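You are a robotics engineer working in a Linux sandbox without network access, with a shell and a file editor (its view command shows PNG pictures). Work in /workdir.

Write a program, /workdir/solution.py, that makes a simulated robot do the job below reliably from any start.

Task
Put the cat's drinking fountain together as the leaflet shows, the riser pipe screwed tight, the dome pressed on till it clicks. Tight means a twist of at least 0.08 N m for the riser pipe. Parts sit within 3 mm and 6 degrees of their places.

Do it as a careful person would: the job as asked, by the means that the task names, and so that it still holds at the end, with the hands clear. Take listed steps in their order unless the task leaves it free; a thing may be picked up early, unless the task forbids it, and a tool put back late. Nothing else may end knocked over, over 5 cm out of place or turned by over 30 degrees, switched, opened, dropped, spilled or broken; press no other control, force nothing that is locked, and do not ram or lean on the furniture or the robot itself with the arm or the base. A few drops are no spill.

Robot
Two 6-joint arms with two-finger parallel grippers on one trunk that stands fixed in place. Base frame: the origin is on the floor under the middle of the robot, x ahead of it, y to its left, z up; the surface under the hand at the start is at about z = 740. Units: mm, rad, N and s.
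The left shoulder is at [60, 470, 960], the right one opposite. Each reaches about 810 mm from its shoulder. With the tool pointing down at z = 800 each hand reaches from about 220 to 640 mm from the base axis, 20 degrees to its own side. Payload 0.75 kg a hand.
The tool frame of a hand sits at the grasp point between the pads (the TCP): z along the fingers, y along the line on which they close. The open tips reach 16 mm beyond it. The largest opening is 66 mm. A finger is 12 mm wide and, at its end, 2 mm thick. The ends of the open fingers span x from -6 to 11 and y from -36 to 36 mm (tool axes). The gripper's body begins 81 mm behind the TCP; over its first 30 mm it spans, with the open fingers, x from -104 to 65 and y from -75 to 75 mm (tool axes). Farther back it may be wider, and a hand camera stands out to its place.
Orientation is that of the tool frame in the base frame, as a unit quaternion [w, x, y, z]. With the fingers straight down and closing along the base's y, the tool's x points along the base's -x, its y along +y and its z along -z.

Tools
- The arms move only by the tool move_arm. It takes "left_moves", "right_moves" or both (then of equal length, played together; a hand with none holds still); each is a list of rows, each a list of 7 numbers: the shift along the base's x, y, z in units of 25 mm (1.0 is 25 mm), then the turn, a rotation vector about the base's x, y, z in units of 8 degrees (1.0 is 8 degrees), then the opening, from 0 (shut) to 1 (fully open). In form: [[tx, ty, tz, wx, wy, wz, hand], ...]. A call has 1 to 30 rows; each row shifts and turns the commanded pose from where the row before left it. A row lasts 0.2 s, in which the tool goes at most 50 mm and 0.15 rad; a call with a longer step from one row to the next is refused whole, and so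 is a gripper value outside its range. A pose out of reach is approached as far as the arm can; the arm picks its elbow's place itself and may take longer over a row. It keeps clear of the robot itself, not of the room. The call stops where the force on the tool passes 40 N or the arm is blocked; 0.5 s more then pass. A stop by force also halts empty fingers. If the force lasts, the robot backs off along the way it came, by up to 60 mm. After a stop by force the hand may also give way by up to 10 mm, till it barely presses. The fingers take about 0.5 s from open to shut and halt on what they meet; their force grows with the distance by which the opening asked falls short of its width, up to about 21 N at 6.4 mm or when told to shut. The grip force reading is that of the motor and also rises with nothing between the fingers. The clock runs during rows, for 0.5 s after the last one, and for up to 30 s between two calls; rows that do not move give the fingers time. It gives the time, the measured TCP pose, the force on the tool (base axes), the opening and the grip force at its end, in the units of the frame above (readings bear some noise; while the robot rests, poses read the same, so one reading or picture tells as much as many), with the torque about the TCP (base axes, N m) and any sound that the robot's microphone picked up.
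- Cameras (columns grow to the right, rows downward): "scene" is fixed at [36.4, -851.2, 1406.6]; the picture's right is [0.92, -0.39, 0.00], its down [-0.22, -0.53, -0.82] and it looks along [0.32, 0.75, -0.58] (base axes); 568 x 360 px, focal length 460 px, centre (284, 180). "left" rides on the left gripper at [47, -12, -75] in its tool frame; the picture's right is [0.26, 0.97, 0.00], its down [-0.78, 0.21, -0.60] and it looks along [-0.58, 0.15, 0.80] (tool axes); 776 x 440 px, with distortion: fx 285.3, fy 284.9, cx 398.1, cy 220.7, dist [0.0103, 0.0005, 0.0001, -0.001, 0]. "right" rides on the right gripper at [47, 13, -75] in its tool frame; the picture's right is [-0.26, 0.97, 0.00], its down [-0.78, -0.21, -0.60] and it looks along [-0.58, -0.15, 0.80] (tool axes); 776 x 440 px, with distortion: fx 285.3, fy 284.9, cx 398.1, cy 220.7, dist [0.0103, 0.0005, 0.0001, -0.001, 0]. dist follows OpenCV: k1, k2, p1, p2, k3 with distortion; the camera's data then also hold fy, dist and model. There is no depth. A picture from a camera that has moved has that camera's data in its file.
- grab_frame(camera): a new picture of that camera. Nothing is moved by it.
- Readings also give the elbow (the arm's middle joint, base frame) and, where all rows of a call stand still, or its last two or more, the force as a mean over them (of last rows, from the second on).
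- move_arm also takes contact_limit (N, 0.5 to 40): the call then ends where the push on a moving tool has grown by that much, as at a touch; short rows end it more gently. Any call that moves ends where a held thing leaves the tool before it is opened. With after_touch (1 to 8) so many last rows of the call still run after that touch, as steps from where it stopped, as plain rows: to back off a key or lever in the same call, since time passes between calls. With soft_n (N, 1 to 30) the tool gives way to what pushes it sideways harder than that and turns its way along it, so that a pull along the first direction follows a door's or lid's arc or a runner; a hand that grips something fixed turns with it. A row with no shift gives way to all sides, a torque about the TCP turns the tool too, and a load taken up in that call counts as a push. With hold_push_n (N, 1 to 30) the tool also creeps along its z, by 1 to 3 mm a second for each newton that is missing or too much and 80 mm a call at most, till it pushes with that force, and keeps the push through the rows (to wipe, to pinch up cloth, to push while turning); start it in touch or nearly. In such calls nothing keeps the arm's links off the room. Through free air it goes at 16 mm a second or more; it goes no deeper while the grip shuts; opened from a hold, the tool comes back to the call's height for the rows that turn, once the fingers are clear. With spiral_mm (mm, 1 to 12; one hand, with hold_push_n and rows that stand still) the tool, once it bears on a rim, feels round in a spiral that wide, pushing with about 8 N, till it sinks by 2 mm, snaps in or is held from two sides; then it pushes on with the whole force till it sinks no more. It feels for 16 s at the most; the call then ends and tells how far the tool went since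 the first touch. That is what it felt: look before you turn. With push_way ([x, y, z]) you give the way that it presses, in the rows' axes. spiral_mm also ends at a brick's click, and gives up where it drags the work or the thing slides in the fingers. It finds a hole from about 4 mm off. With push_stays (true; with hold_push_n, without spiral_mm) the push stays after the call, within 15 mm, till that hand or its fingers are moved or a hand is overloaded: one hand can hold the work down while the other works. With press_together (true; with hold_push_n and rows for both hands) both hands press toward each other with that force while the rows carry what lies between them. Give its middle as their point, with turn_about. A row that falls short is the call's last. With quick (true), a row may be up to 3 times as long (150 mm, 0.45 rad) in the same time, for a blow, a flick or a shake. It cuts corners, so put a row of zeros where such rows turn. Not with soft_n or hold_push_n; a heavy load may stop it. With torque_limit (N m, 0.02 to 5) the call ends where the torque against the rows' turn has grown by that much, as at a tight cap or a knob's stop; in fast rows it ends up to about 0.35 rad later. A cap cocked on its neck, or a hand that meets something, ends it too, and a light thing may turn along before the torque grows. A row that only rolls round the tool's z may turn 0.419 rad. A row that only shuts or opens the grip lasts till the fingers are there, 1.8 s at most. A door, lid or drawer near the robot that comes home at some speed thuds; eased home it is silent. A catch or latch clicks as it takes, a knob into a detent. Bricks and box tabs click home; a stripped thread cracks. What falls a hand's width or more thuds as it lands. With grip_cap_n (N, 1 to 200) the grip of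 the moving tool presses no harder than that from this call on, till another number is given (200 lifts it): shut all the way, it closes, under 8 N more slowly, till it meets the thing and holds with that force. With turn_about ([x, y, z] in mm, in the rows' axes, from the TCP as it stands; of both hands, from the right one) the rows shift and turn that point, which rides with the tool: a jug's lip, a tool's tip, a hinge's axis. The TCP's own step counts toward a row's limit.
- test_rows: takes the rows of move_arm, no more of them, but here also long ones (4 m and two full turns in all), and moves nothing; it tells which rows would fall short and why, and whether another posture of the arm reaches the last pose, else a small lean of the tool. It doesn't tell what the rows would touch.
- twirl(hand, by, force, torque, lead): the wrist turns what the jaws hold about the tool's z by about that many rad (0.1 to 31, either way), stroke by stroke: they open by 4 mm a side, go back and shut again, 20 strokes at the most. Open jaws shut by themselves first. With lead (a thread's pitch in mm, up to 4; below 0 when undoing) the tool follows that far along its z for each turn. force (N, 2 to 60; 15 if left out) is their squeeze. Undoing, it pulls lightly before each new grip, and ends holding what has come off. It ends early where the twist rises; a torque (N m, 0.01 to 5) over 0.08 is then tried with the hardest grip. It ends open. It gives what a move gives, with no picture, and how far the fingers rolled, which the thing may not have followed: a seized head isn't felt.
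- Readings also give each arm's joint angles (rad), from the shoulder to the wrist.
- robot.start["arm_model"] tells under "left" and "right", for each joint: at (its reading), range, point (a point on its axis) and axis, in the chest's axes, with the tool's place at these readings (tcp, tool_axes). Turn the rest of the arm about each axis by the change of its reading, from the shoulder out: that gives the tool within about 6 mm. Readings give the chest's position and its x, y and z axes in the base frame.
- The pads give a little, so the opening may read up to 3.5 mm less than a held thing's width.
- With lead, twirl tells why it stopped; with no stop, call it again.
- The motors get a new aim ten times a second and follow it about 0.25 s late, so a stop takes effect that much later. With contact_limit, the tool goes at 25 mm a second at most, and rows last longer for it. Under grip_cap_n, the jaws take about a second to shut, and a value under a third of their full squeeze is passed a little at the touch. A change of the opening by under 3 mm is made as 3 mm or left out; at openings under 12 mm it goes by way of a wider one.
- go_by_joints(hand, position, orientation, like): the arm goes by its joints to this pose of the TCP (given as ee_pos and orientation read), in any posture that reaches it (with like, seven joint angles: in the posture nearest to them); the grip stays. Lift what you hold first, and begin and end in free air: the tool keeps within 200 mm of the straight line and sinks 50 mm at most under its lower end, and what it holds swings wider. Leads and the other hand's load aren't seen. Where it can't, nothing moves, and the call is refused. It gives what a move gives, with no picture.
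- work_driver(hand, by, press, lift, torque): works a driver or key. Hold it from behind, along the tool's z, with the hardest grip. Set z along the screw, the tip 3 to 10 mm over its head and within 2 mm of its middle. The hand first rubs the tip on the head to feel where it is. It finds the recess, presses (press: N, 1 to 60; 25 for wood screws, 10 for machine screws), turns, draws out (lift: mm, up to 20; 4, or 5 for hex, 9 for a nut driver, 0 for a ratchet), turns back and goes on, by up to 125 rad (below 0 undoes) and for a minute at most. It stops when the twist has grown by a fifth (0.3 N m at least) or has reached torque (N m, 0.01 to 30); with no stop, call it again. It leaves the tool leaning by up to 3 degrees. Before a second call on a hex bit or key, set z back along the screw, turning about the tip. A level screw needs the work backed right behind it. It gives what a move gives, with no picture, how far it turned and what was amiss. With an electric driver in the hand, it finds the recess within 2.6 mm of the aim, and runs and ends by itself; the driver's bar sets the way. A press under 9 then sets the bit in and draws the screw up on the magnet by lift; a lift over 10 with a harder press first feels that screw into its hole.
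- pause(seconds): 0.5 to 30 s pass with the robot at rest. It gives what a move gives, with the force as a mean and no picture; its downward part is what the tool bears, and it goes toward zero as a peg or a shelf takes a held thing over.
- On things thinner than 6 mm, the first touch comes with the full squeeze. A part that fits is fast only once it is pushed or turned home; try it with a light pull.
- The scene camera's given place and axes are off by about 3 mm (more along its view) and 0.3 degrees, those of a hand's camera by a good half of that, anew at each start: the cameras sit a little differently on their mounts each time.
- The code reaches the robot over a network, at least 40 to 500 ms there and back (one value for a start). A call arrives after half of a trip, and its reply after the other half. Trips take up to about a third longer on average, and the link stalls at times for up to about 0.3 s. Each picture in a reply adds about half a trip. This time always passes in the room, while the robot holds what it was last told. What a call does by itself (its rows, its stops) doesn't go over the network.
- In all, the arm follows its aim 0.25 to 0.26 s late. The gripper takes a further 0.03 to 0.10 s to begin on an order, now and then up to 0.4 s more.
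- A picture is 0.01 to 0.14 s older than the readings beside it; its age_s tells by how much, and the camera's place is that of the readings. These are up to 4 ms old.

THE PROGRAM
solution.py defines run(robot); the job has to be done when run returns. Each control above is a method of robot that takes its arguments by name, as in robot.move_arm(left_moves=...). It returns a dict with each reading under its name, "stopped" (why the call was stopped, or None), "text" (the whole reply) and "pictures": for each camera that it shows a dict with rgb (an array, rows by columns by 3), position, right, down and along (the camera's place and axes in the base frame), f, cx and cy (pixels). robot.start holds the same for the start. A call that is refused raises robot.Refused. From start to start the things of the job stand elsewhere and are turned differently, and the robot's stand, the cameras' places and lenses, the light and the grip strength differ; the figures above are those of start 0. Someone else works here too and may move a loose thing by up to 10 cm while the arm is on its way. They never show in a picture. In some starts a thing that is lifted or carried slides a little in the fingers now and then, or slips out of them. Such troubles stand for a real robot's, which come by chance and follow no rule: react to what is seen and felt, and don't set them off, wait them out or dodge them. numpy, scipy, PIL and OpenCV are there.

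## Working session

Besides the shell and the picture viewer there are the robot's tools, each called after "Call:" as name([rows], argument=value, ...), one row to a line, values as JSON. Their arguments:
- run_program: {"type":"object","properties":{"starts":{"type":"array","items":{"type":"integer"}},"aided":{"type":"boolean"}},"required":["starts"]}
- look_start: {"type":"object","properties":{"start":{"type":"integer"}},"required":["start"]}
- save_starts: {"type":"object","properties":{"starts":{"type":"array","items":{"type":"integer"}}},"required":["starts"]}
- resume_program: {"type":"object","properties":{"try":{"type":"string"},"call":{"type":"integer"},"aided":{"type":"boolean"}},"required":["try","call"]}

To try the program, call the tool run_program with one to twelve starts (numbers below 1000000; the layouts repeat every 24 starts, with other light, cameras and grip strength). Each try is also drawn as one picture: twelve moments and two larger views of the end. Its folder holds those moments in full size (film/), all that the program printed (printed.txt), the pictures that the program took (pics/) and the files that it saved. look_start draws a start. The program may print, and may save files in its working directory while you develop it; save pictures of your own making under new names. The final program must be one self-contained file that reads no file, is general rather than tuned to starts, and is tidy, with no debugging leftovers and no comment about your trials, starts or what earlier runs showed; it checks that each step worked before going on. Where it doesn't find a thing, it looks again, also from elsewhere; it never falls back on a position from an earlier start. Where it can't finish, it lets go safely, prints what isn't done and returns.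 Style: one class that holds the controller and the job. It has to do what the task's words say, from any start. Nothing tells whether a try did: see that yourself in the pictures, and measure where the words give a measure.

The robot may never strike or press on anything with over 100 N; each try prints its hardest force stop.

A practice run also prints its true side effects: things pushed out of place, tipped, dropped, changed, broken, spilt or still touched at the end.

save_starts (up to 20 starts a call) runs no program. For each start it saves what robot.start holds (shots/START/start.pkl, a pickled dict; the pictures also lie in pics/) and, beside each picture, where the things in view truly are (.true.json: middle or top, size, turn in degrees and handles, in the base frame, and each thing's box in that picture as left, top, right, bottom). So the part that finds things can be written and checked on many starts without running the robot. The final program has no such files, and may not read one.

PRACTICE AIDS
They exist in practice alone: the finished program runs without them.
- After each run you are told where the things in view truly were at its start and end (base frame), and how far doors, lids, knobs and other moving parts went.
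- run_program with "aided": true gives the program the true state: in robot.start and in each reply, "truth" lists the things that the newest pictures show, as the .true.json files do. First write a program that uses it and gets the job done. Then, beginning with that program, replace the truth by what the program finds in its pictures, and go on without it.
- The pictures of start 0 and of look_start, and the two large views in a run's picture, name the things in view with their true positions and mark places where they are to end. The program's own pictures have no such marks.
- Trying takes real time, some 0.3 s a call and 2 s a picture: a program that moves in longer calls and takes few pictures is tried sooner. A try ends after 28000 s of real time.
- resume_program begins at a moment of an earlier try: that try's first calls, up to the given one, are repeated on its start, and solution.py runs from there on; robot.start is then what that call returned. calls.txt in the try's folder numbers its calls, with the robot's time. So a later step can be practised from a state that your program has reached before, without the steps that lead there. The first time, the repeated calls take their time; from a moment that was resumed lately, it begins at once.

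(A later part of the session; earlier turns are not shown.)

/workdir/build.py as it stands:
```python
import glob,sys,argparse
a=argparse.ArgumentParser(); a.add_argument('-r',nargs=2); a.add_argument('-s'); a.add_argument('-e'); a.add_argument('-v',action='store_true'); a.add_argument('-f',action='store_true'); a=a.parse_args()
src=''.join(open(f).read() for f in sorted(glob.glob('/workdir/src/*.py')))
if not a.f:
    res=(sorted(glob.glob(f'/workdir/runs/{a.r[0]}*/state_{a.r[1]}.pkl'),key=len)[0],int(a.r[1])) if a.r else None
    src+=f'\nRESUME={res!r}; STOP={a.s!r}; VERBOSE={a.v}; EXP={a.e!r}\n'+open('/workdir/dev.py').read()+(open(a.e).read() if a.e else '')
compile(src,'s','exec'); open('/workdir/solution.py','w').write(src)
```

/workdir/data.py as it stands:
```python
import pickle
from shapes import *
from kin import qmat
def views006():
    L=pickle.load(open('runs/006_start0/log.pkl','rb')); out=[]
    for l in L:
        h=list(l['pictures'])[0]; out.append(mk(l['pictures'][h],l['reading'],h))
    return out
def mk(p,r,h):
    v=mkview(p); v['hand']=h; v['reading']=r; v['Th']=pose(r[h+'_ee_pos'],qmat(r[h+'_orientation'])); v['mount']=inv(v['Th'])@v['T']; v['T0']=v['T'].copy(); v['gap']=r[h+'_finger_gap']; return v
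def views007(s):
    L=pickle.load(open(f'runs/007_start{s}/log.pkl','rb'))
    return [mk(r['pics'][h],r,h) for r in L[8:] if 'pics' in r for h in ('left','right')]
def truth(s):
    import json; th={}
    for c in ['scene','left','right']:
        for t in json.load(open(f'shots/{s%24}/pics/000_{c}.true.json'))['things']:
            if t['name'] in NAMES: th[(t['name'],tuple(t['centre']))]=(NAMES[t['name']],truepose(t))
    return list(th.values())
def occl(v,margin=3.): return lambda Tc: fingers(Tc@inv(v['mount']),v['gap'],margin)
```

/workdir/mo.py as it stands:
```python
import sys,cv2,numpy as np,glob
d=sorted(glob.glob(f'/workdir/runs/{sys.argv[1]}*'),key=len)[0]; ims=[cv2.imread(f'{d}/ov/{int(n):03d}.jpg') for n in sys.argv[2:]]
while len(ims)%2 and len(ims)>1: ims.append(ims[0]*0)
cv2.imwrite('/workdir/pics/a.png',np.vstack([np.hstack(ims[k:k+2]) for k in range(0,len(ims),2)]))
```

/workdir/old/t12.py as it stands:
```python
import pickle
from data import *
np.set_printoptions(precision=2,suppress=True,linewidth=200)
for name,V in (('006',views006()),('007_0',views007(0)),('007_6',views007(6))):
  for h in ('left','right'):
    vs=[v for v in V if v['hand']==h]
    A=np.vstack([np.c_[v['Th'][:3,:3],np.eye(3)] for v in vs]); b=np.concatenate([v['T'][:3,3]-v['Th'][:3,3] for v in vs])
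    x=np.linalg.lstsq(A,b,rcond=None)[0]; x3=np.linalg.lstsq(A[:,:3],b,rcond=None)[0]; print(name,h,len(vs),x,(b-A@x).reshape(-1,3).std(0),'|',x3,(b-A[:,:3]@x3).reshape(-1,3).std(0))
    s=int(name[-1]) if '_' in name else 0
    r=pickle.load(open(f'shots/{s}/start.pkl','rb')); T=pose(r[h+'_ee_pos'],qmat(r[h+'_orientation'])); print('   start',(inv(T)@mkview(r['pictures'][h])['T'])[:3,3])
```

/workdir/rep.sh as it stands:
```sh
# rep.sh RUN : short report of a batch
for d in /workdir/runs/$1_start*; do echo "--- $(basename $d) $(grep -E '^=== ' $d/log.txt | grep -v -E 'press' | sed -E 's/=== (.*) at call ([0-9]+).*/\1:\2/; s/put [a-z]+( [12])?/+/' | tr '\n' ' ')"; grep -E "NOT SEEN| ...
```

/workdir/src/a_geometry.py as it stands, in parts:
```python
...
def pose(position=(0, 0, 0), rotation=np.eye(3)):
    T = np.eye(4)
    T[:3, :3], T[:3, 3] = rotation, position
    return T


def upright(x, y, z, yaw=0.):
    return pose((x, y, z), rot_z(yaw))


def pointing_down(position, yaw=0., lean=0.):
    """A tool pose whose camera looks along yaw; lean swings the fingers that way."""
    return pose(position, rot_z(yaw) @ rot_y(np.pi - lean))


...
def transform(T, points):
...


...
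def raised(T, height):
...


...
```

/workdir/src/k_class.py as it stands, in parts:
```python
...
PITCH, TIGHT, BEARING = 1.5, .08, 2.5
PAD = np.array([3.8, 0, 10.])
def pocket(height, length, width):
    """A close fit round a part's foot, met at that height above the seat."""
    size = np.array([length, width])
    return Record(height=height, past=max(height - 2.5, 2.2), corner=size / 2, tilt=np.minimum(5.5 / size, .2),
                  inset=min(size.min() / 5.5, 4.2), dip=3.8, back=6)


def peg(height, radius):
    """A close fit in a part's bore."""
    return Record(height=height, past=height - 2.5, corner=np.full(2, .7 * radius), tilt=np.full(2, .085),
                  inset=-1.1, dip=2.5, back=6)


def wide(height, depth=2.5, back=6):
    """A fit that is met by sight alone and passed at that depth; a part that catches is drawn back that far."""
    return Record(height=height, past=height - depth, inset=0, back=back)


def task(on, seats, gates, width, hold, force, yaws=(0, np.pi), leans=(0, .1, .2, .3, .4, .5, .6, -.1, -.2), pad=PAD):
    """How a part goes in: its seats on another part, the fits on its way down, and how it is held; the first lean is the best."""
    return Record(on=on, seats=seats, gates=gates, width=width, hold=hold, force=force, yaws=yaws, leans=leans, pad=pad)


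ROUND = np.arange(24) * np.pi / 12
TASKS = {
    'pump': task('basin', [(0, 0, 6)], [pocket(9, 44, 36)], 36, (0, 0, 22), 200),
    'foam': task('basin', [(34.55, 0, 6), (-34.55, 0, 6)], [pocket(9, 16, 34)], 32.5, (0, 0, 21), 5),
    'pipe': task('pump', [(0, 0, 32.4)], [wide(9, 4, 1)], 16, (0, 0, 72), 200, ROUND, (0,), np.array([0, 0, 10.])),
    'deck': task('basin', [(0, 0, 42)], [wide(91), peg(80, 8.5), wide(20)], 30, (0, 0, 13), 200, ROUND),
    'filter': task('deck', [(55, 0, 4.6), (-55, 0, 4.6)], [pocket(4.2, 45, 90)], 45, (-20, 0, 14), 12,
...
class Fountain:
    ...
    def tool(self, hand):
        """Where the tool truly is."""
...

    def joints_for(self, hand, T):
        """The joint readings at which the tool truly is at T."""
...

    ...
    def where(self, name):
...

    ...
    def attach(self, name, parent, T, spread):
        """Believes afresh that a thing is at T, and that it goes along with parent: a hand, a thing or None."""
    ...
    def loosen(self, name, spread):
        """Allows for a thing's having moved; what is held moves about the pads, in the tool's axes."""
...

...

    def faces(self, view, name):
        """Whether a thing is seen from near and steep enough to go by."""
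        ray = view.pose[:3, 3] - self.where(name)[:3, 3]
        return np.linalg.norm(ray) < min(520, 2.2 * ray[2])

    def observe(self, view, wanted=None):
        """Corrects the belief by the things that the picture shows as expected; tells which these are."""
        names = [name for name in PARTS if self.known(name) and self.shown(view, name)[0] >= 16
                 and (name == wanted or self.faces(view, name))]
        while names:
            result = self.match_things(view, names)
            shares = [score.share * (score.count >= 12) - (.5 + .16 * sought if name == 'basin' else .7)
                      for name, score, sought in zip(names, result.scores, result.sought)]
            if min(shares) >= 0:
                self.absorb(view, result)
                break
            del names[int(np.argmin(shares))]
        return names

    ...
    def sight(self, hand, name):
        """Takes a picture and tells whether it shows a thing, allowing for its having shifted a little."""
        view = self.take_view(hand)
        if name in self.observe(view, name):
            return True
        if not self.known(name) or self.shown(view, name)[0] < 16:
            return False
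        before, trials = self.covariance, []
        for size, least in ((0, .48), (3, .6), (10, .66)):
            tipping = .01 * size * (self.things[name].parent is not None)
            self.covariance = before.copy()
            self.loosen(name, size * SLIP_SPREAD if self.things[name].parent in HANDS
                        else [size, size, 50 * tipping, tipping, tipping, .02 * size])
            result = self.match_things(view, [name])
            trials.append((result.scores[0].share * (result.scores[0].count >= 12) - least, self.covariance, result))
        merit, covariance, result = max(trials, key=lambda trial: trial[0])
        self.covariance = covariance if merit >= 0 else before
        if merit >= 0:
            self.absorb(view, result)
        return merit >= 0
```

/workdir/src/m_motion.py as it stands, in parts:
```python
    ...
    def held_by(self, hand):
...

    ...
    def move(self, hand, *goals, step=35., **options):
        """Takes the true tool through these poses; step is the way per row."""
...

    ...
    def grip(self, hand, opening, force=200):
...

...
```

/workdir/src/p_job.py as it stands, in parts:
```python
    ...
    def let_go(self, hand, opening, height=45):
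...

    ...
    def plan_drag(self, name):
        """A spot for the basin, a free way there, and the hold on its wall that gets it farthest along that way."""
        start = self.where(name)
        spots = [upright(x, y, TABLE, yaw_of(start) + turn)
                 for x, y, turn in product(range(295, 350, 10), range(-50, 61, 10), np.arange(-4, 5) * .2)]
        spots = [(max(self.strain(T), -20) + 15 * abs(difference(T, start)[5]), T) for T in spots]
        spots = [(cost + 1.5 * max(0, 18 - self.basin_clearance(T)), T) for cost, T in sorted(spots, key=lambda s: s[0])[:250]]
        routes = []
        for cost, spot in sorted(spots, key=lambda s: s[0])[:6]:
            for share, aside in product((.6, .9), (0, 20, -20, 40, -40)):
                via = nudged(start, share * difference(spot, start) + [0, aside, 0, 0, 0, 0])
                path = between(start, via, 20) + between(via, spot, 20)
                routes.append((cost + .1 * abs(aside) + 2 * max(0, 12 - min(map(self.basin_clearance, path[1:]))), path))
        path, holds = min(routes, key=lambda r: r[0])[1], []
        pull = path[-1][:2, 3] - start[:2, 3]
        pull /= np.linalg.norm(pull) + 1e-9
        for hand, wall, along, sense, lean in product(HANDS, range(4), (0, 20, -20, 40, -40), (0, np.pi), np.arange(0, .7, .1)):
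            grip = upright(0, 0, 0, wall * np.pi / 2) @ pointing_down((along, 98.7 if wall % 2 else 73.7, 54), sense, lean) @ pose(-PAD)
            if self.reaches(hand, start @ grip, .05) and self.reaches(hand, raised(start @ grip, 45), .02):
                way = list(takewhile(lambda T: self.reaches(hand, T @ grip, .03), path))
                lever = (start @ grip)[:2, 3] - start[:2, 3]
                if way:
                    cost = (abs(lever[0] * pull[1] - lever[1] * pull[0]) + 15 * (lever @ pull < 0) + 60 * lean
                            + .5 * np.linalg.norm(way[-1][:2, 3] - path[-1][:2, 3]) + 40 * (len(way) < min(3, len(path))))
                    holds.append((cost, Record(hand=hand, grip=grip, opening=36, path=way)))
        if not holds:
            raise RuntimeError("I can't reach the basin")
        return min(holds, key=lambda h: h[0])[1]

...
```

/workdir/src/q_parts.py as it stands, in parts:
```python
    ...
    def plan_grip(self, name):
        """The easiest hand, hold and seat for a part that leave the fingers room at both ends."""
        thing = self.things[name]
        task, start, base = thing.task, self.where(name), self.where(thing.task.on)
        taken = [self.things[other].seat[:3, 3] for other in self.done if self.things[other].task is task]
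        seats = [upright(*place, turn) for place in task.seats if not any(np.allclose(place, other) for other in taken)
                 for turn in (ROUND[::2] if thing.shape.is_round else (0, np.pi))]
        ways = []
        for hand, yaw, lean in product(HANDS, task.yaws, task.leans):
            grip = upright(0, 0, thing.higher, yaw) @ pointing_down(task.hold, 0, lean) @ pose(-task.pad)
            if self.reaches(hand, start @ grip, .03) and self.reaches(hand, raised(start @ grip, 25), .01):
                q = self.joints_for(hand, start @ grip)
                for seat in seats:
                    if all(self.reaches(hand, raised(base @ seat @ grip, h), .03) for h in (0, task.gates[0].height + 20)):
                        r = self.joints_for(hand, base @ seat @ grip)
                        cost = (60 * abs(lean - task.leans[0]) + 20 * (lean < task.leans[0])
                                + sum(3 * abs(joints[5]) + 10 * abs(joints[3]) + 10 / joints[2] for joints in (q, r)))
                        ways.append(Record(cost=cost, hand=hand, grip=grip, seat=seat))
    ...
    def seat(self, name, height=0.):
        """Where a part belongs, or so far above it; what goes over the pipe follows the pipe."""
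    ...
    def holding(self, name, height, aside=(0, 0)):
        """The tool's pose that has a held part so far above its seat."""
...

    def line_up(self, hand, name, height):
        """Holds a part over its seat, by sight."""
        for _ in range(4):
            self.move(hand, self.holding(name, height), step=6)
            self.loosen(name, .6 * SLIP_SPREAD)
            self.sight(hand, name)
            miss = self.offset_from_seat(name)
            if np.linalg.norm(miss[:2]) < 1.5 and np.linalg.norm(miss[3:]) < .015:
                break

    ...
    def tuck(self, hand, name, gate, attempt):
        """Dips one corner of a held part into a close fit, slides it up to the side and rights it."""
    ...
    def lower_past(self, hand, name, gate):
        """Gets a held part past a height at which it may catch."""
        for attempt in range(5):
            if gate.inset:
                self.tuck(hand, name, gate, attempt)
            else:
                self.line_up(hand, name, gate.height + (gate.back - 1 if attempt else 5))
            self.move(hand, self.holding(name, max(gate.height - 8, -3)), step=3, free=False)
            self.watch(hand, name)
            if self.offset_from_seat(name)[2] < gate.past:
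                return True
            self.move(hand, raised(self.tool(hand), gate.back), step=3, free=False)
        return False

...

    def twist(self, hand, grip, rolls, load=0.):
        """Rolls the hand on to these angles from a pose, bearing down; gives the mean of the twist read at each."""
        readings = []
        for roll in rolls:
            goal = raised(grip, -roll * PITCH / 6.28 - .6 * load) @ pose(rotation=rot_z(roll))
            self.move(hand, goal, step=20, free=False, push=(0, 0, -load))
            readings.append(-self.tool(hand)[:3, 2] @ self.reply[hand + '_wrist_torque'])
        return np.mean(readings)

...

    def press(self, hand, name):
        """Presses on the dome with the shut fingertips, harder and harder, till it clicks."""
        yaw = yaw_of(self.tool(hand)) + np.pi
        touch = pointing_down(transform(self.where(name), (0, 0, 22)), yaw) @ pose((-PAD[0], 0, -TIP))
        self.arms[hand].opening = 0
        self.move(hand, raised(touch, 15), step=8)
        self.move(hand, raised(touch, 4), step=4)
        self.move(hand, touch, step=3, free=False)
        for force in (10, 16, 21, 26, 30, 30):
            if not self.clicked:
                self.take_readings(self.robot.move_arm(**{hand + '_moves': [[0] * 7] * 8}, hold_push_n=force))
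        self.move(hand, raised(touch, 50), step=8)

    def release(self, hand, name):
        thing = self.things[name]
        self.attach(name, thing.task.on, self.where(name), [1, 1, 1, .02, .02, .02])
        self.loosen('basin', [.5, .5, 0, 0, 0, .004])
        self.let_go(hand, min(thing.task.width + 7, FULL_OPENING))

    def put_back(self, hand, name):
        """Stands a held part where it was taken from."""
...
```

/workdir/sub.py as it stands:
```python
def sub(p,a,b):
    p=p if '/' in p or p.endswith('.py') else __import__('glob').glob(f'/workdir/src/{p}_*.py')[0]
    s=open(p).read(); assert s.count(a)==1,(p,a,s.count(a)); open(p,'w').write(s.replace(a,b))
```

View /workdir/pics/a.png

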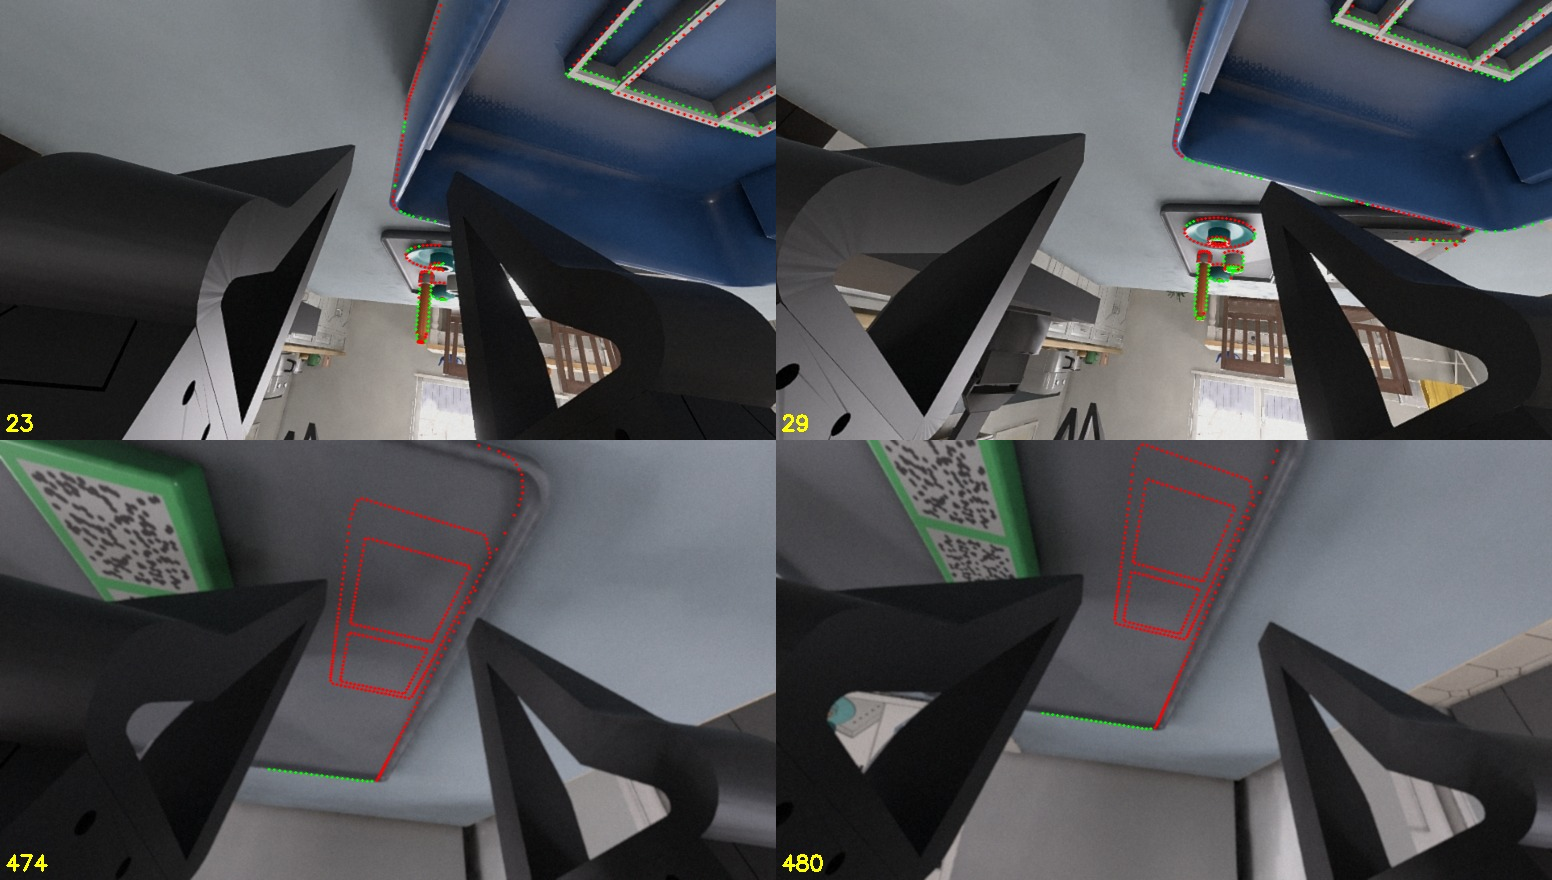

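```bash
cd /workdir; cat > ed1.py <<'E'
from sub import sub
s=open('src/q_parts.py').read()
a=s.index('    def twist('); b=s.index('    def press(')
s=s[:a]+'''    def twist(self, hand, pads, rolls, load=0.):
        """Rolls the hand about its pads on to these angles, bearing down; gives the mean of the twist read at each."""
        readings = []
        for roll in rolls:
            goal = raised(pads, -roll * PITCH / 6.28 - .6 * load) @ upright(0, 0, 0, roll) @ pose(-PAD)
            self.move(hand, goal, step=20, free=False, push=(0, 0, -load))
            readings.append(-self.tool(hand)[:3, 2] @ self.reply[hand + '_wrist_torque'])
        return np.mean(readings)

    def wind_back(self, hand):
        """Brings the open fingers round the pipe with the wrist turned back; gives the pose at which the pads are to grip."""
        self.grip(hand, 40)
        for _ in range(3):
            pads = pointing_down(transform(self.where('pipe'), TASKS['pipe'].hold))
            pads = pads @ upright(0, 0, 0, -2.4 - self.joints_for(hand, pads @ pose((0, 0, -PAD[2])))[5])
            self.move(hand, pads @ upright(0, 0, 0, -.4) @ pose(-PAD))
            self.loosen('pipe', [.3, .3, 1, .01, .01, 0])
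            if not self.sight(hand, 'pipe'):
                return None
            miss = transform(self.where('pipe'), TASKS['pipe'].hold) - transform(self.tool(hand), PAD)
            if (np.abs(miss) < (2, 2, 3)).all():
                break
        return pads

    def screw(self, hand):
        """Turns the pipe till two strokes have found it tight, in a grip that slips before the thread would strip."""
        pipe = self.where('pipe')
        if self.held_by(hand):
            self.twist(hand, self.holding('pipe', 3) @ pose(PAD), [1, 2], BEARING)
        self.attach('pipe', 'pump', pipe, [1, 1, 1, .02, .02, .02])
        steps, friction, force, tight = .1 * np.arange(1, 6), [], 16, 0
        for _ in range(10):
            pads = self.wind_back(hand)
            if pads is None:
                return False
            friction.append(self.twist(hand, pads, steps[::2] - .5))
            self.grip(hand, 0, force)
            axis = transform(self.where('basin'), (0, 0, 120))[:2]
            pads[:3, 3] = *(axis + np.clip(pads[:2, 3] - axis, -1, 1)), transform(self.tool(hand), PAD)[2]
            for roll in takewhile(lambda _: self.arms[hand].gap > 13, np.arange(1, 5) * 1.15):
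                if self.twist(hand, pads, [roll], BEARING) > np.mean(friction) + .07:
                    twist = self.twist(hand, pads, roll + steps, BEARING) - np.mean(friction)
                    tight += twist > TIGHT + .025
                    if twist > TIGHT:
                        force += 2
                        break
            if tight == 2:
                return True
        return False

'''+s[b:]
open('src/q_parts.py','w').write(s)
sub('q','@ pose(-task.pad)','@ pose(-PAD)')
sub('k',""", leans=(0, .1, .2, .3, .4, .5, .6, -.1, -.2), pad=PAD):""",""", leans=(0, .1, .2, .3, .4, .5, .6, -.1, -.2)):""")
sub('k',""", leans=leans, pad=pad)""",""", leans=leans)""")
sub('k',""", ROUND, (0,), np.array([0, 0, 10.])),""",""", ROUND, (0,)),""")
sub('k','''        """Whether a thing is seen from near and steep enough to go by."""
        ray = view.pose[:3, 3] - self.where(name)[:3, 3]
        return np.linalg.norm(ray) < min(520, 2.2 * ray[2])
''','''        """Whether a thing is seen from near and steep enough to go by; the pipe gives way to a part held on it."""
        ray, held = view.pose[:3, 3] - self.where(name)[:3, 3], self.held_by(view.hand)
        if name == 'pipe' and held and self.things[held].shape.bore:
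            if (np.abs(self.where(held)[:3, 3] - self.where(name)[:3, 3]) < (10, 10, 80)).all():
                return False
        return np.linalg.norm(ray) < min(520, 2.2 * ray[2])
''')
sub('k','def faces(','def is_landmark(')
sub('k','self.faces(','self.is_landmark(')
sub('k','''((0, .48), (3, .6), (10, .66))''','''((0, .38 if name == 'basin' else .48), (3, .6), (10, .66))''')
sub('k','''def wide(height, depth=2.5, back=6):
    """A fit that is met by sight alone and passed at that depth; a part that catches is drawn back that far."""
    return Record(height=height, past=height - depth, inset=0, back=back)''','''def wide(height, play=2., depth=2.5, back=6):
    """A fit that is met by sight alone and passed at that depth; a part that catches is drawn back and tried aside by the play."""
    return Record(height=height, past=height - depth, inset=0, back=back, play=play)''')
sub('k','[wide(9, 4, 1)]','[wide(9, .7, 4, 1)]')
sub('q','''    def line_up(self, hand, name, height):
        """Holds a part over its seat, by sight."""
        for _ in range(4):
            self.move(hand, self.holding(name, height), step=6)''','''    def line_up(self, hand, name, height, aside):
        """Holds a part over its seat, by sight."""
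        for _ in range(4):
            self.move(hand, self.holding(name, height, aside), step=6)''')
sub('q','''np.linalg.norm(miss[:2]) < 1.5 and''','''np.linalg.norm(miss[:2] - aside) < 1.5 and''')
sub('q','''        for attempt in range(5):
            if gate.inset:
                self.tuck(hand, name, gate, attempt)
            else:
                self.line_up(hand, name, gate.height + (gate.back - 1 if attempt else 5))
            self.move(hand, self.holding(name, max(gate.height - 8, -3)), step=3, free=False)
''','''        for attempt, way in enumerate([(0, 0), (0, 0), (1, 0), (-1, 0), (0, 1), (0, -1)]):
            aside = gate.play * self.seat(name)[:2, :2] @ way
            if gate.inset:
                self.tuck(hand, name, gate, attempt)
            else:
                self.line_up(hand, name, gate.height + (gate.back - 1 if attempt else 5), aside)
            self.move(hand, self.holding(name, max(gate.height - 8, -3), aside), step=3, free=False)
''')
sub('k','inset=min(size.min() / 5.5, 4.2), dip=3.8, back=6)','inset=min(size.min() / 5.5, 4.2), dip=3.8, back=6, play=0)')
sub('k','inset=-1.1, dip=2.5, back=6)','inset=-1.1, dip=2.5, back=6, play=0)')
sub('q','''        self.loosen('basin', [.5, .5, 0, 0, 0, .004])
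        self.let_go(''','''        self.loosen('basin', [.5, .5, 0, 0, 0, .004])
        if thing.shape.bore:
            self.loosen('pipe', [.3, .3, .1, .01, .01, 0])
        self.let_go(''')
E
python ed1.py && python build.py -s "filter 1"
```

```text
(no output)
```

Call:
run_program(starts=[10,28,26,34,35,36], aided=true)

```text
start 10: the program ran to its end; ended at 524 s after 271 calls; force stops 0; side effects: none; picture: runs/036_start10/film.png
truly, at the start (base frame, mm): fountain basin middle [559.0, -69.0, 771.0], turned 107.0 degrees; water pump middle [485.0, 124.0, 764.0], turned -82.0 degrees; foam block middle [280.0, 159.0, 755.0], turned 71.0 degrees; foam block middle [417.0, 107.0, 759.0], turned -84.0 degrees; filter deck middle [603.0, 207.0, 752.0], turned -90.0 degrees; carbon filter middle [452.0, 300.0, 751.0], turned -93.0 degrees; carbon filter middle [452.0, 223.0, 751.0], turned -87.0 degrees; drinking dish middle [600.0, -373.0, 757.0], turned -90.0 degrees; spacer middle [481.0, -391.0, 755.0], turned 57.0 degrees; cascade saucer middle [448.0, -301.0, 753.0], turned -90.0 degrees; riser pipe middle [423.0, -395.0, 791.0], turned -90.0 degrees; bubbler dome middle [445.0, -465.0, 755.0], turned -90.0 degrees; filter tray middle [535.0, 207.0, 745.0], turned -90.0 degrees; dish tray middle [535.0, -373.0, 749.0], turned -90.0 degrees
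truly, at the end (base frame, mm): fountain basin middle [313.0, -5.0, 771.0], turned 84.0 degrees; filter deck middle [312.0, -6.0, 790.0], turned -96.0 degrees; carbon filter middle [453.0, 231.0, 751.0], turned -89.0 degrees; drinking dish middle [600.0, -373.0, 757.0], turned -90.0 degrees; spacer middle [481.0, -391.0, 755.0], turned 57.0 degrees; cascade saucer middle [448.0, -301.0, 753.0], turned -90.0 degrees; riser pipe middle [312.0, -5.0, 826.0], turned 153.0 degrees; bubbler dome middle [445.0, -465.0, 755.0], turned -90.0 degrees; filter tray middle [535.0, 213.0, 745.0], turned -92.0 degrees; dish tray middle [535.0, -373.0, 749.0], turned -90.0 degrees
done up to ['deck']

start 28: the program ran to its end; ended at 572 s after 250 calls; force stops 0; side effects: none; picture: runs/036_start28/film.png
truly, at the start (base frame, mm): fountain basin middle [587.0, -96.0, 771.0], turned 0.0 degrees; water pump middle [535.0, 124.0, 764.0], turned -82.0 degrees; foam block middle [521.0, 249.0, 759.0], turned 106.0 degrees; foam block middle [467.0, 107.0, 759.0], turned -84.0 degrees; filter deck middle [653.0, 207.0, 752.0], turned -90.0 degrees; carbon filter middle [502.0, 300.0, 751.0], turned -93.0 degrees; carbon filter middle [359.0, 166.0, 747.0], turned -19.0 degrees; drinking dish middle [650.0, -373.0, 757.0], turned -90.0 degrees; spacer middle [533.0, -403.0, 755.0], turned -90.0 degrees; cascade saucer middle [498.0, -301.0, 753.0], turned -90.0 degrees; riser pipe middle [473.0, -395.0, 791.0], turned -90.0 degrees; bubbler dome middle [495.0, -465.0, 755.0], turned -90.0 degrees; filter tray middle [585.0, 207.0, 745.0], turned -90.0 degrees; dish tray middle [585.0, -373.0, 749.0], turned -90.0 degrees
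truly, at the end (base frame, mm): fountain basin middle [327.0, 4.0, 771.0], turned 0.0 degrees; filter deck middle [327.0, 4.0, 790.0], turned -179.0 degrees; carbon filter middle [359.0, 166.0, 747.0], turned -19.0 degrees; drinking dish middle [650.0, -373.0, 757.0], turned -90.0 degrees; spacer middle [533.0, -403.0, 755.0], turned -90.0 degrees; cascade saucer middle [498.0, -301.0, 753.0], turned -90.0 degrees; riser pipe middle [327.0, 4.0, 826.0], turned 145.0 degrees; bubbler dome middle [495.0, -465.0, 755.0], turned -90.0 degrees; filter tray middle [585.0, 207.0, 745.0], turned -90.0 degrees; dish tray middle [585.0, -373.0, 749.0], turned -90.0 degrees
done up to ['deck']

start 26: the program ran to its end; ended at 485 s after 267 calls; force stops 0; side effects: none; picture: runs/036_start26/film.png
truly, at the start (base frame, mm): fountain basin middle [604.0, 37.0, 771.0], turned 157.0 degrees; water pump middle [535.0, 224.0, 764.0], turned -82.0 degrees; foam block middle [404.0, 260.0, 755.0], turned -45.0 degrees; foam block middle [467.0, 207.0, 759.0], turned -84.0 degrees; filter deck middle [653.0, 307.0, 752.0], turned -90.0 degrees; carbon filter middle [502.0, 400.0, 751.0], turned -93.0 degrees; carbon filter middle [502.0, 323.0, 751.0], turned -87.0 degrees; drinking dish middle [650.0, -273.0, 757.0], turned -90.0 degrees; spacer middle [516.0, -294.0, 755.0], turned 95.0 degrees; cascade saucer middle [498.0, -201.0, 753.0], turned -90.0 degrees; riser pipe middle [473.0, -295.0, 791.0], turned -90.0 degrees; bubbler dome middle [495.0, -365.0, 755.0], turned -90.0 degrees; filter tray middle [585.0, 307.0, 745.0], turned -90.0 degrees; dish tray middle [585.0, -273.0, 749.0], turned -90.0 degrees
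truly, at the end (base frame, mm): fountain basin middle [340.0, 14.0, 771.0], turned 159.0 degrees; filter deck middle [339.0, 14.0, 790.0], turned 159.0 degrees; carbon filter middle [502.0, 400.0, 751.0], turned -93.0 degrees; carbon filter middle [502.0, 323.0, 751.0], turned -87.0 degrees; drinking dish middle [650.0, -273.0, 757.0], turned -90.0 degrees; spacer middle [516.0, -294.0, 755.0], turned 95.0 degrees; cascade saucer middle [498.0, -201.0, 753.0], turned -90.0 degrees; riser pipe middle [340.0, 14.0, 826.0], turned 139.0 degrees; bubbler dome middle [495.0, -365.0, 755.0], turned -90.0 degrees; dish tray middle [585.0, -273.0, 749.0], turned -90.0 degrees; filter tray middle [585.0, 307.0, 745.0], turned -90.0 degrees
done up to ['deck']

start 34: the program ran to its end; ended at 101 s after 48 calls; force stops 0; side effects: none; picture: runs/036_start34/film.png
truly, at the start (base frame, mm): fountain basin middle [559.0, -69.0, 771.0], turned 107.0 degrees; water pump middle [485.0, 124.0, 764.0], turned -82.0 degrees; foam block middle [280.0, 159.0, 755.0], turned 71.0 degrees; foam block middle [417.0, 107.0, 759.0], turned -84.0 degrees; filter deck middle [603.0, 207.0, 752.0], turned -90.0 degrees; carbon filter middle [452.0, 300.0, 751.0], turned -93.0 degrees; carbon filter middle [452.0, 223.0, 751.0], turned -87.0 degrees; drinking dish middle [600.0, -373.0, 757.0], turned -90.0 degrees; spacer middle [481.0, -391.0, 755.0], turned 57.0 degrees; cascade saucer middle [448.0, -301.0, 753.0], turned -90.0 degrees; riser pipe middle [423.0, -395.0, 791.0], turned -90.0 degrees; bubbler dome middle [445.0, -465.0, 755.0], turned -90.0 degrees; dish tray middle [535.0, -373.0, 749.0], turned -90.0 degrees; filter tray middle [535.0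, 207.0, 745.0], turned -90.0 degrees
truly, at the end (base frame, mm): fountain basin middle [559.0, -69.0, 771.0], turned 107.0 degrees; water pump middle [485.0, 124.0, 764.0], turned -82.0 degrees; foam block middle [280.0, 159.0, 755.0], turned 71.0 degrees; foam block middle [417.0, 107.0, 759.0], turned -84.0 degrees; filter deck middle [603.0, 207.0, 752.0], turned -90.0 degrees; carbon filter middle [452.0, 300.0, 751.0], turned -93.0 degrees; carbon filter middle [452.0, 223.0, 751.0], turned -87.0 degrees; drinking dish middle [600.0, -373.0, 757.0], turned -90.0 degrees; spacer middle [481.0, -391.0, 755.0], turned 57.0 degrees; cascade saucer middle [448.0, -301.0, 753.0], turned -90.0 degrees; riser pipe middle [423.0, -395.0, 791.0], turned -90.0 degrees; bubbler dome middle [445.0, -465.0, 755.0], turned -90.0 degrees; dish tray middle [535.0, -373.0, 749.0], turned -90.0 degrees; filter tray middle [535.0, 207.0, 745.0], turned -90.0 degrees
done up to []

start 35: the program ran to its end; ended at 496 s after 257 calls; force stops 0; side effects: none; picture: runs/036_start35/film.png
truly, at the start (base frame, mm): fountain basin middle [555.0, 20.0, 771.0], turned 53.0 degrees; water pump middle [485.0, 224.0, 764.0], turned -82.0 degrees; foam block middle [417.0, 308.0, 759.0], turned 12.0 degrees; foam block middle [417.0, 207.0, 759.0], turned -84.0 degrees; filter deck middle [603.0, 307.0, 752.0], turned -90.0 degrees; carbon filter middle [343.0, 397.0, 747.0], turned -156.0 degrees; carbon filter middle [278.0, 253.0, 747.0], turned -20.0 degrees; drinking dish middle [600.0, -273.0, 757.0], turned -90.0 degrees; spacer middle [483.0, -303.0, 755.0], turned -90.0 degrees; cascade saucer middle [448.0, -201.0, 753.0], turned -90.0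 degrees; riser pipe middle [423.0, -295.0, 791.0], turned -90.0 degrees; bubbler dome middle [445.0, -365.0, 755.0], turned -90.0 degrees; filter tray middle [535.0, 307.0, 745.0], turned -90.0 degrees; dish tray middle [535.0, -273.0, 749.0], turned -90.0 degrees
truly, at the end (base frame, mm): fountain basin middle [345.0, 7.0, 771.0], turned 52.0 degrees; filter deck middle [345.0, 6.0, 790.0], turned -128.0 degrees; carbon filter middle [343.0, 397.0, 747.0], turned -156.0 degrees; carbon filter middle [278.0, 253.0, 747.0], turned -20.0 degrees; drinking dish middle [600.0, -273.0, 757.0], turned -90.0 degrees; spacer middle [483.0, -303.0, 755.0], turned -90.0 degrees; cascade saucer middle [448.0, -201.0, 753.0], turned -90.0 degrees; riser pipe middle [345.0, 7.0, 826.0], turned 132.0 degrees; bubbler dome middle [445.0, -365.0, 755.0], turned -90.0 degrees; dish tray middle [535.0, -273.0, 749.0], turned -90.0 degrees; filter tray middle [535.0, 307.0, 745.0], turned -90.0 degrees; fountain leaflet middle [802.0, 41.0, 873.0], turned -89.0 degrees
done up to ['deck']

start 36: the program ran to its end; ended at 543 s after 239 calls; force stops 0; side effects: none; picture: runs/036_start36/film.png
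truly, at the start (base frame, mm): fountain basin middle [590.0, -81.0, 771.0], turned -112.0 degrees; water pump middle [535.0, 124.0, 764.0], turned -82.0 degrees; foam block middle [404.0, 217.0, 755.0], turned -176.0 degrees; foam block middle [467.0, 107.0, 759.0], turned -84.0 degrees; filter deck middle [653.0, 207.0, 752.0], turned -90.0 degrees; carbon filter middle [502.0, 300.0, 751.0], turned -93.0 degrees; carbon filter middle [502.0, 223.0, 751.0], turned -87.0 degrees; drinking dish middle [650.0, -373.0, 757.0], turned -90.0 degrees; spacer middle [533.0, -403.0, 755.0], turned -90.0 degrees; cascade saucer middle [498.0, -301.0, 753.0], turned -90.0 degrees; riser pipe middle [473.0, -395.0, 791.0], turned -90.0 degrees; bubbler dome middle [495.0, -465.0, 755.0], turned -90.0 degrees; filter tray middle [585.0, 207.0, 745.0], turned -90.0 degrees
truly, at the end (base frame, mm): fountain basin middle [331.0, -11.0, 771.0], turned -113.0 degrees; filter deck middle [331.0, -10.0, 790.0], turned -114.0 degrees; carbon filter middle [502.0, 300.0, 751.0], turned -93.0 degrees; drinking dish middle [650.0, -373.0, 757.0], turned -90.0 degrees; spacer middle [533.0, -403.0, 755.0], turned -90.0 degrees; cascade saucer middle [498.0, -301.0, 753.0], turned -90.0 degrees; riser pipe middle [331.0, -10.0, 826.0], turned 127.0 degrees; bubbler dome middle [495.0, -465.0, 755.0], turned -90.0 degrees; filter tray middle [585.0, 207.0, 745.0], turned -90.0 degrees; dish tray middle [585.0, -373.0, 749.0], turned -90.0 degrees
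done up to ['deck']
```

```bash
cd /workdir; bash rep.sh 036; cat > tw.sh <<'E'
for d in runs/$1_start*; do echo -n "$(basename $d): "; awk '/=== put pipe/{f=1} /=== deck/{f=0} f' $d/log.txt | grep -E "twist|grip 0" | awk '{if($3=="grip") printf "| "; else printf "%.2f ", $4}'; echo; done
E
bash tw.sh 036; cut -c1-170 runs/036_start34/log.txt | sed -E 's/ cam \[.*//' | grep -v " at \[" | head -50; ls runs/036_start34/ov
```

```text
--- 036_start10 basin:18 pump:31 +:43 foam 1:58 +:68 foam 2:84 +:93 pipe:107 +:119 deck:235 +:249 filter 1:271 end:271 
--- 036_start26 basin:18 pump:33 +:45 foam 1:59 +:68 foam 2:94 +:109 pipe:126 +:139 deck:223 +:237 filter 1:267 end:267 
   [96] NOT SEEN foam 2
--- 036_start28 basin:18 pump:43 +:54 foam 1:70 +:80 foam 2:96 +:105 pipe:119 +:132 deck:215 +:227 filter 1:250 end:250 
--- 036_start34 basin:44 end:48 
Traceback (most recent call last):
ValueError: matmul: Input operand 1 does not have enough dimensions (has 0, gufunc core with signature (n?,k),(k,m?)->(n?,m?) requires 1)
Not done: basin, pump, foam 1, foam 2, pipe, deck, filter 1, filter 2, dish, spacer, saucer, dome
--- 036_start35 basin:21 pump:36 +:48 foam 1:64 +:75 foam 2:91 +:102 pipe:116 +:129 deck:212 +:226 filter 1:257 end:257 
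--- 036_start36 basin:18 pump:30 +:42 foam 1:57 +:66 foam 2:82 +:91 pipe:105 +:117 deck:205 +:217 filter 1:239 end:239 
036_start10: 0.10 0.04 | 0.10 0.11 0.10 0.05 0.08 0.06 | 0.13 0.12 0.12 0.10 0.14 0.10 0.06 0.11 | 0.10 0.11 0.09 0.18 0.17 0.09 | 0.16 0.19 0.07 | 0.19 0.21 
036_start26: 0.05 0.07 | 0.11 0.06 0.08 0.09 0.06 | 0.08 0.09 0.05 0.06 0.07 | 0.09 0.06 0.08 0.17 0.16 0.04 | 0.14 0.18 0.05 | 0.18 0.18 
036_start28: 0.11 0.04 | 0.08 0.11 0.12 0.08 0.09 0.04 | 0.10 0.09 0.10 0.09 0.03 | 0.07 0.12 0.11 0.08 0.23 0.22 0.10 | 0.19 0.21 
036_start34: 
036_start35: 0.08 0.04 | 0.12 0.10 0.05 0.07 0.09 0.02 | 0.05 0.09 0.10 0.09 0.07 0.08 | 0.10 0.08 0.09 0.15 0.18 0.02 | 0.21 0.18 
036_start36: 0.10 0.09 | 0.06 0.09 0.09 0.13 0.09 | 0.06 0.05 0.11 0.09 0.10 | 0.08 0.12 0.10 0.18 0.19 0.05 | 0.16 0.21 0.08 | 0.25 0.21 
   [3] left saw f:92/0.98 f:100/0.86 S 2
   [3] left saw dish:136/0.78 S 16
   [3] left saw filter 1:90/0.84 S 9
   [3] left saw pump:26/0.73 S 0
   [5] left saw filter 1:56/0.86 S 9
   [5] left saw foam 1:22/0.82 S 1
   [7] left saw filter 1:85/1.00 pump:65/0.85 S 76
   [7] left saw filter 2:83/0.99 S 12
   [12] right saw f:102/0.96 f:93/0.99 S 2
   [12] right saw saucer:71/1.00 S 0
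   [14] right saw saucer:54/1.00 foam 1:14/0.86 S 4
   [14] right saw pipe:47/0.72 S 0
   [14] right saw dome:28/0.96 S 0
   [16] right saw saucer:66/1.00 dome:26/0.85 S 2
   [18] right saw saucer:65/1.00 pump:53/1.00 S 12
   [18] right saw basin:182/0.74 S 0
   [21] left saw foam 2:22/1.00 S 0
   [27] left saw filter 1:106/1.00 filter 2:91/0.97 S 64
   [29] left saw filter 1:135/1.00 filter 2:149/1.00 foam 1:23/1.00 pump:66/0.94 S 74
   [31] left saw filter 1:82/1.00 filter 2:91/1.00 foam 2:26/1.00 S 28
   [36] right saw basin:162/0.73 S 2
   [38] right saw pipe:44/0.77 dome:36/0.94 S 1
   [40] right saw saucer:85/1.00 pipe:36/0.94 dome:44/0.95 S 4
   [42] right saw basin:177/0.80 saucer:93/1.00 dome:16/0.94 S 1
   [44] right saw basin:30/0.77 saucer:60/1.00 filter 2:71/0.92 foam 1:22/1.00 pump:59/0.95 S 28
      truth basin [559.0, -69.0, 771.0] [740.0, 802.0] 107.0 0 err [-1.8  7.4  0. ] 1.0
=== basin at call 44, t 92.9
Traceback (most recent call last):
  File "solution.py", line 1568, in work
    if not RESUME: return super().work()
                          ~~~~~~~~~~~~^^
  File "solution.py", line 1452, in work
    self.draw_basin_near()
    ~~~~~~~~~~~~~~~~~~~~^^
  File "solution.py", line 1559, in draw_basin_near
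    def draw_basin_near(s): s.checkpoint('basin'); super().draw_basin_near()
                                                   ~~~~~~~~~~~~~~~~~~~~~~~^^
  File "solution.py", line 1153, in draw_basin_near
    if self.strain(self.where('basin')) < tolerance:
       ~~~~~~~~~~~^^^^^^^^^^^^^^^^^^^^^
  File "solution.py", line 1099, in strain
    filters = [hand for hand in HANDS if SIDE[hand] * self.where('deck')[1, 3] > 0]
                                                      ~~~~~~~~~~^^^^^^^^
  File "solution.py", line 681, in where
    return self.where(self.things[name].parent) @ self.things[name].offset
           ~~~~~~~~~~~~~~~~~~~~~~~~~~~~~~~~~~~~~^~~~~~~~~~~~~~~~~~~~~~~~~~
ValueError: matmul: Input operand 1 does not have enough dimensions (has 0, gufunc core with signature (n?,k),(k,m?)->(n?,m?) requires 1)
matmul: Input operand 1 does not have enough dimensions (has 0, gufunc core with signature (n?,k),(k,m?)->(n?,m?) requires 1)
   [45] left grip 66.0 gap 65.8 0.1
   [47] right grip 66.0 gap 66.0 0.1
003.jpg
005.jpg
007.jpg
009.jpg
012.jpg
014.jpg
016.jpg
018.jpg
021.jpg
023.jpg
025.jpg
027.jpg
029.jpg
031.jpg
034.jpg
036.jpg
038.jpg
040.jpg
042.jpg
044.jpg
```

```bash
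cd /workdir; python mo.py 036_start34 3 7 14 16; cat ev.py off.py; cat t12.py
```

```text
"""offline: shares of a thing in the pictures taken while it was the job at hand"""
from off import *
import re
def calls_of(run,name):
    d=sorted(glob.glob(f'/workdir/runs/{run}*'),key=len)[0]; txt=open(d+'/log.txt').read()
    marks=[(m.group(1),int(m.group(2))) for m in re.finditer(r'=== (.*) at call (\d+)',txt)]
    marks=[m for m in marks if not m[0].startswith(('put','press'))]; out=[]
    for (n,a),(_,b) in zip(marks,marks[1:]):
        if n.split()[0]==name.split()[0]: out+=[(n,c) for c in range(a+1,b+1) if glob.glob(d+f'/st/{c:03d}.pkl')]
    return out
def evaluate(runs,name,variants,only=None):
    for run in runs:
        for n,c in calls_of(run,only or name):
            n=name if only else n
            f,v=load(run,c)
            if not f.known(n) or f.shown(v,n)[0]<16: continue
            others=[m for m in PARTS if m!=n and f.known(m) and f.shown(v,m)[0]>=16 and f.faces(v,m) and f.match_things(v,[m]).scores[0].share>.7]
            ts=[T for m,T in name_truth(f.truth).items() if m.split()[0]==n.split()[0]]
            row=[]
            for s in variants:
                f.things[n].shape=s; r=f.match_things(v,[n]+others); T=r.poses[0]
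                e=min([T[:3,3]-t[:3,3] for t in ts],key=np.linalg.norm) if ts else np.zeros(3)
                row.append(f'{r.scores[0].share:.2f} S{r.surprise:3.0f} {e[0]:5.1f}{e[1]:5.1f}{e[2]:5.1f}')
            print(run,c,'held' if f.things[n].parent in HANDS else '    ',' | '.join(row))
"""offline helpers"""
import pickle,json,time,sys,glob
src=''.join(open(f).read() for f in sorted(glob.glob('/workdir/src/*.py')))
exec(compile(src,'main','exec'))
np.set_printoptions(precision=1,suppress=True,linewidth=200)
NAMES={'fountain basin':'basin','water pump':'pump','foam block':'foam','filter deck':'deck','carbon filter':'filter','drinking dish':'dish','spacer':'spacer','cascade saucer':'saucer','riser pipe':'pipe','bubbler dome':'dome','dish tray':'tray','filter tray':'tray'}
def draw(f,view,names=None,sc=1):
    im=cv2.resize(view.rgb.astype(np.uint8),None,fx=sc,fy=sc,interpolation=cv2.INTER_CUBIC); view.pose=f.camera(view.hand)
    items=[(f.things[n].shape,f.where(n),f.screens([n])) for n in names or f.things if f.known(n)]+[(s,T,[]) for s,T in f.fingers(view.hand)]
    for s,T,scr in items:
        P,n,m,w,_=find_edges(view,s,T,scr,2.5); uv=project(view,transform(inverse(view.pose)@T,P))
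        for u,mm,ww in zip(uv,m,w): cv2.circle(im,tuple(np.round(((u+.5)*sc-.5)*8).astype(int)),7,(0,255,0) if ww>.2 and np.linalg.norm(u-mm)<1.2 else (255,0,0),-1,cv2.LINE_AA,3)
    return im
def mont(ims,out,cols=2):
    h,w=ims[0].shape[:2]; M=np.zeros((h*((len(ims)+cols-1)//cols),w*cols,3),np.uint8)
    for k,i in enumerate(ims): M[h*(k//cols):h*(k//cols)+i.shape[0],w*(k%cols):w*(k%cols)+i.shape[1]]=i
    cv2.imwrite(out,M[...,::-1])
def truth_of(s):
    th={}
    for c in ('scene','left','right'):
        for t in json.load(open(f'/workdir/shots/{s}/pics/000_{c}.true.json'))['things']: th[t['name'],tuple(t['centre'])]=t
    return name_truth(th.values())
def name_truth(ts):
    out={}
    for t in ts:
        n=NAMES.get(t['name'])
        if n in('foam','filter','tray'): n+=' 2' if n+' 1' in out else ' 1'
        if n: out[n]=upright(*t['centre'][:2],t['foot_top_z'][0],np.radians(t['yaw']))
    return out

_logs={}
def load(run,call,state=None):
    """belief and view at a grab_frame call"""
    d=sorted(glob.glob(f'/workdir/runs/{run}*'),key=len)[0]
    if d not in _logs: _logs[d]=pickle.load(open(d+'/log.pkl','rb'))
    st,log=_logs[d]; grabs=[e for e in log if e[1]=='grab_frame']
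    k=[e[0] for e in grabs].index(call); files=sorted([f for f in glob.glob(d+'/pics/*.png') if not f.split('/')[-1].startswith('000')],key=lambda f:int(f.split('/')[-1].split('_')[0]))
    hand=grabs[k][2]['camera']; pic=dict(grabs[k][3]['pictures'][hand]); fn=files[k-len(grabs)]; assert hand in fn
    pic['rgb']=cv2.imread(fn)[...,::-1]
    f=Fountain.__new__(Fountain); f.__dict__.update(pickle.load(open(d+(f'/state_{state}.pkl' if state else f'/st/{call:03d}.pkl'),'rb')))
    for n,t in f.things.items(): t.shape=SHAPES[n.split()[0]]; t.task=TASKS.get(n.split()[0])
    if state: f.take_readings([e for e in log if e[0]<call and e[1]!='grab_frame'][-1][3])
    f.truth=grabs[k][3].get('truth')
    return f,f.take_view(hand,pic)
def tw(t): return np.r_[t[:3], np.degrees(t[3:])]
from ev import *
CHANNELS['cyan']=(-.3,.65,.65)
def D(R=19.8,H=22,e=9.6): return turned((R, 0), *[(.3 + (R-.3) * np.cos(a), H-e + e * np.sin(a)) for a in np.linspace(0, np.pi / 2, 7)])
def S(*curves): s=Record(**vars(SHAPES['dome'])); s.curves=list(curves); return s
V=[SHAPES['dome'],S(curve(D(),'light',2,'hull',signed=False),curve(ring(2.35,22),'light',-6)),S(curve(D(),'cyan',2,'hull',signed=False),curve(ring(2.35,22),'light',-6)),
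 S(curve(D(19.9,22.5),'light',2,'hull',signed=False),curve(ring(2.35,22.3),'light',-6)),S(curve(D(20,22.5,10),'light',1.5,'hull',signed=False),curve(ring(2.4,22.3),'light',-6))]
evaluate(['031_start3','031_start7','031_start22'],'dome',V)
```

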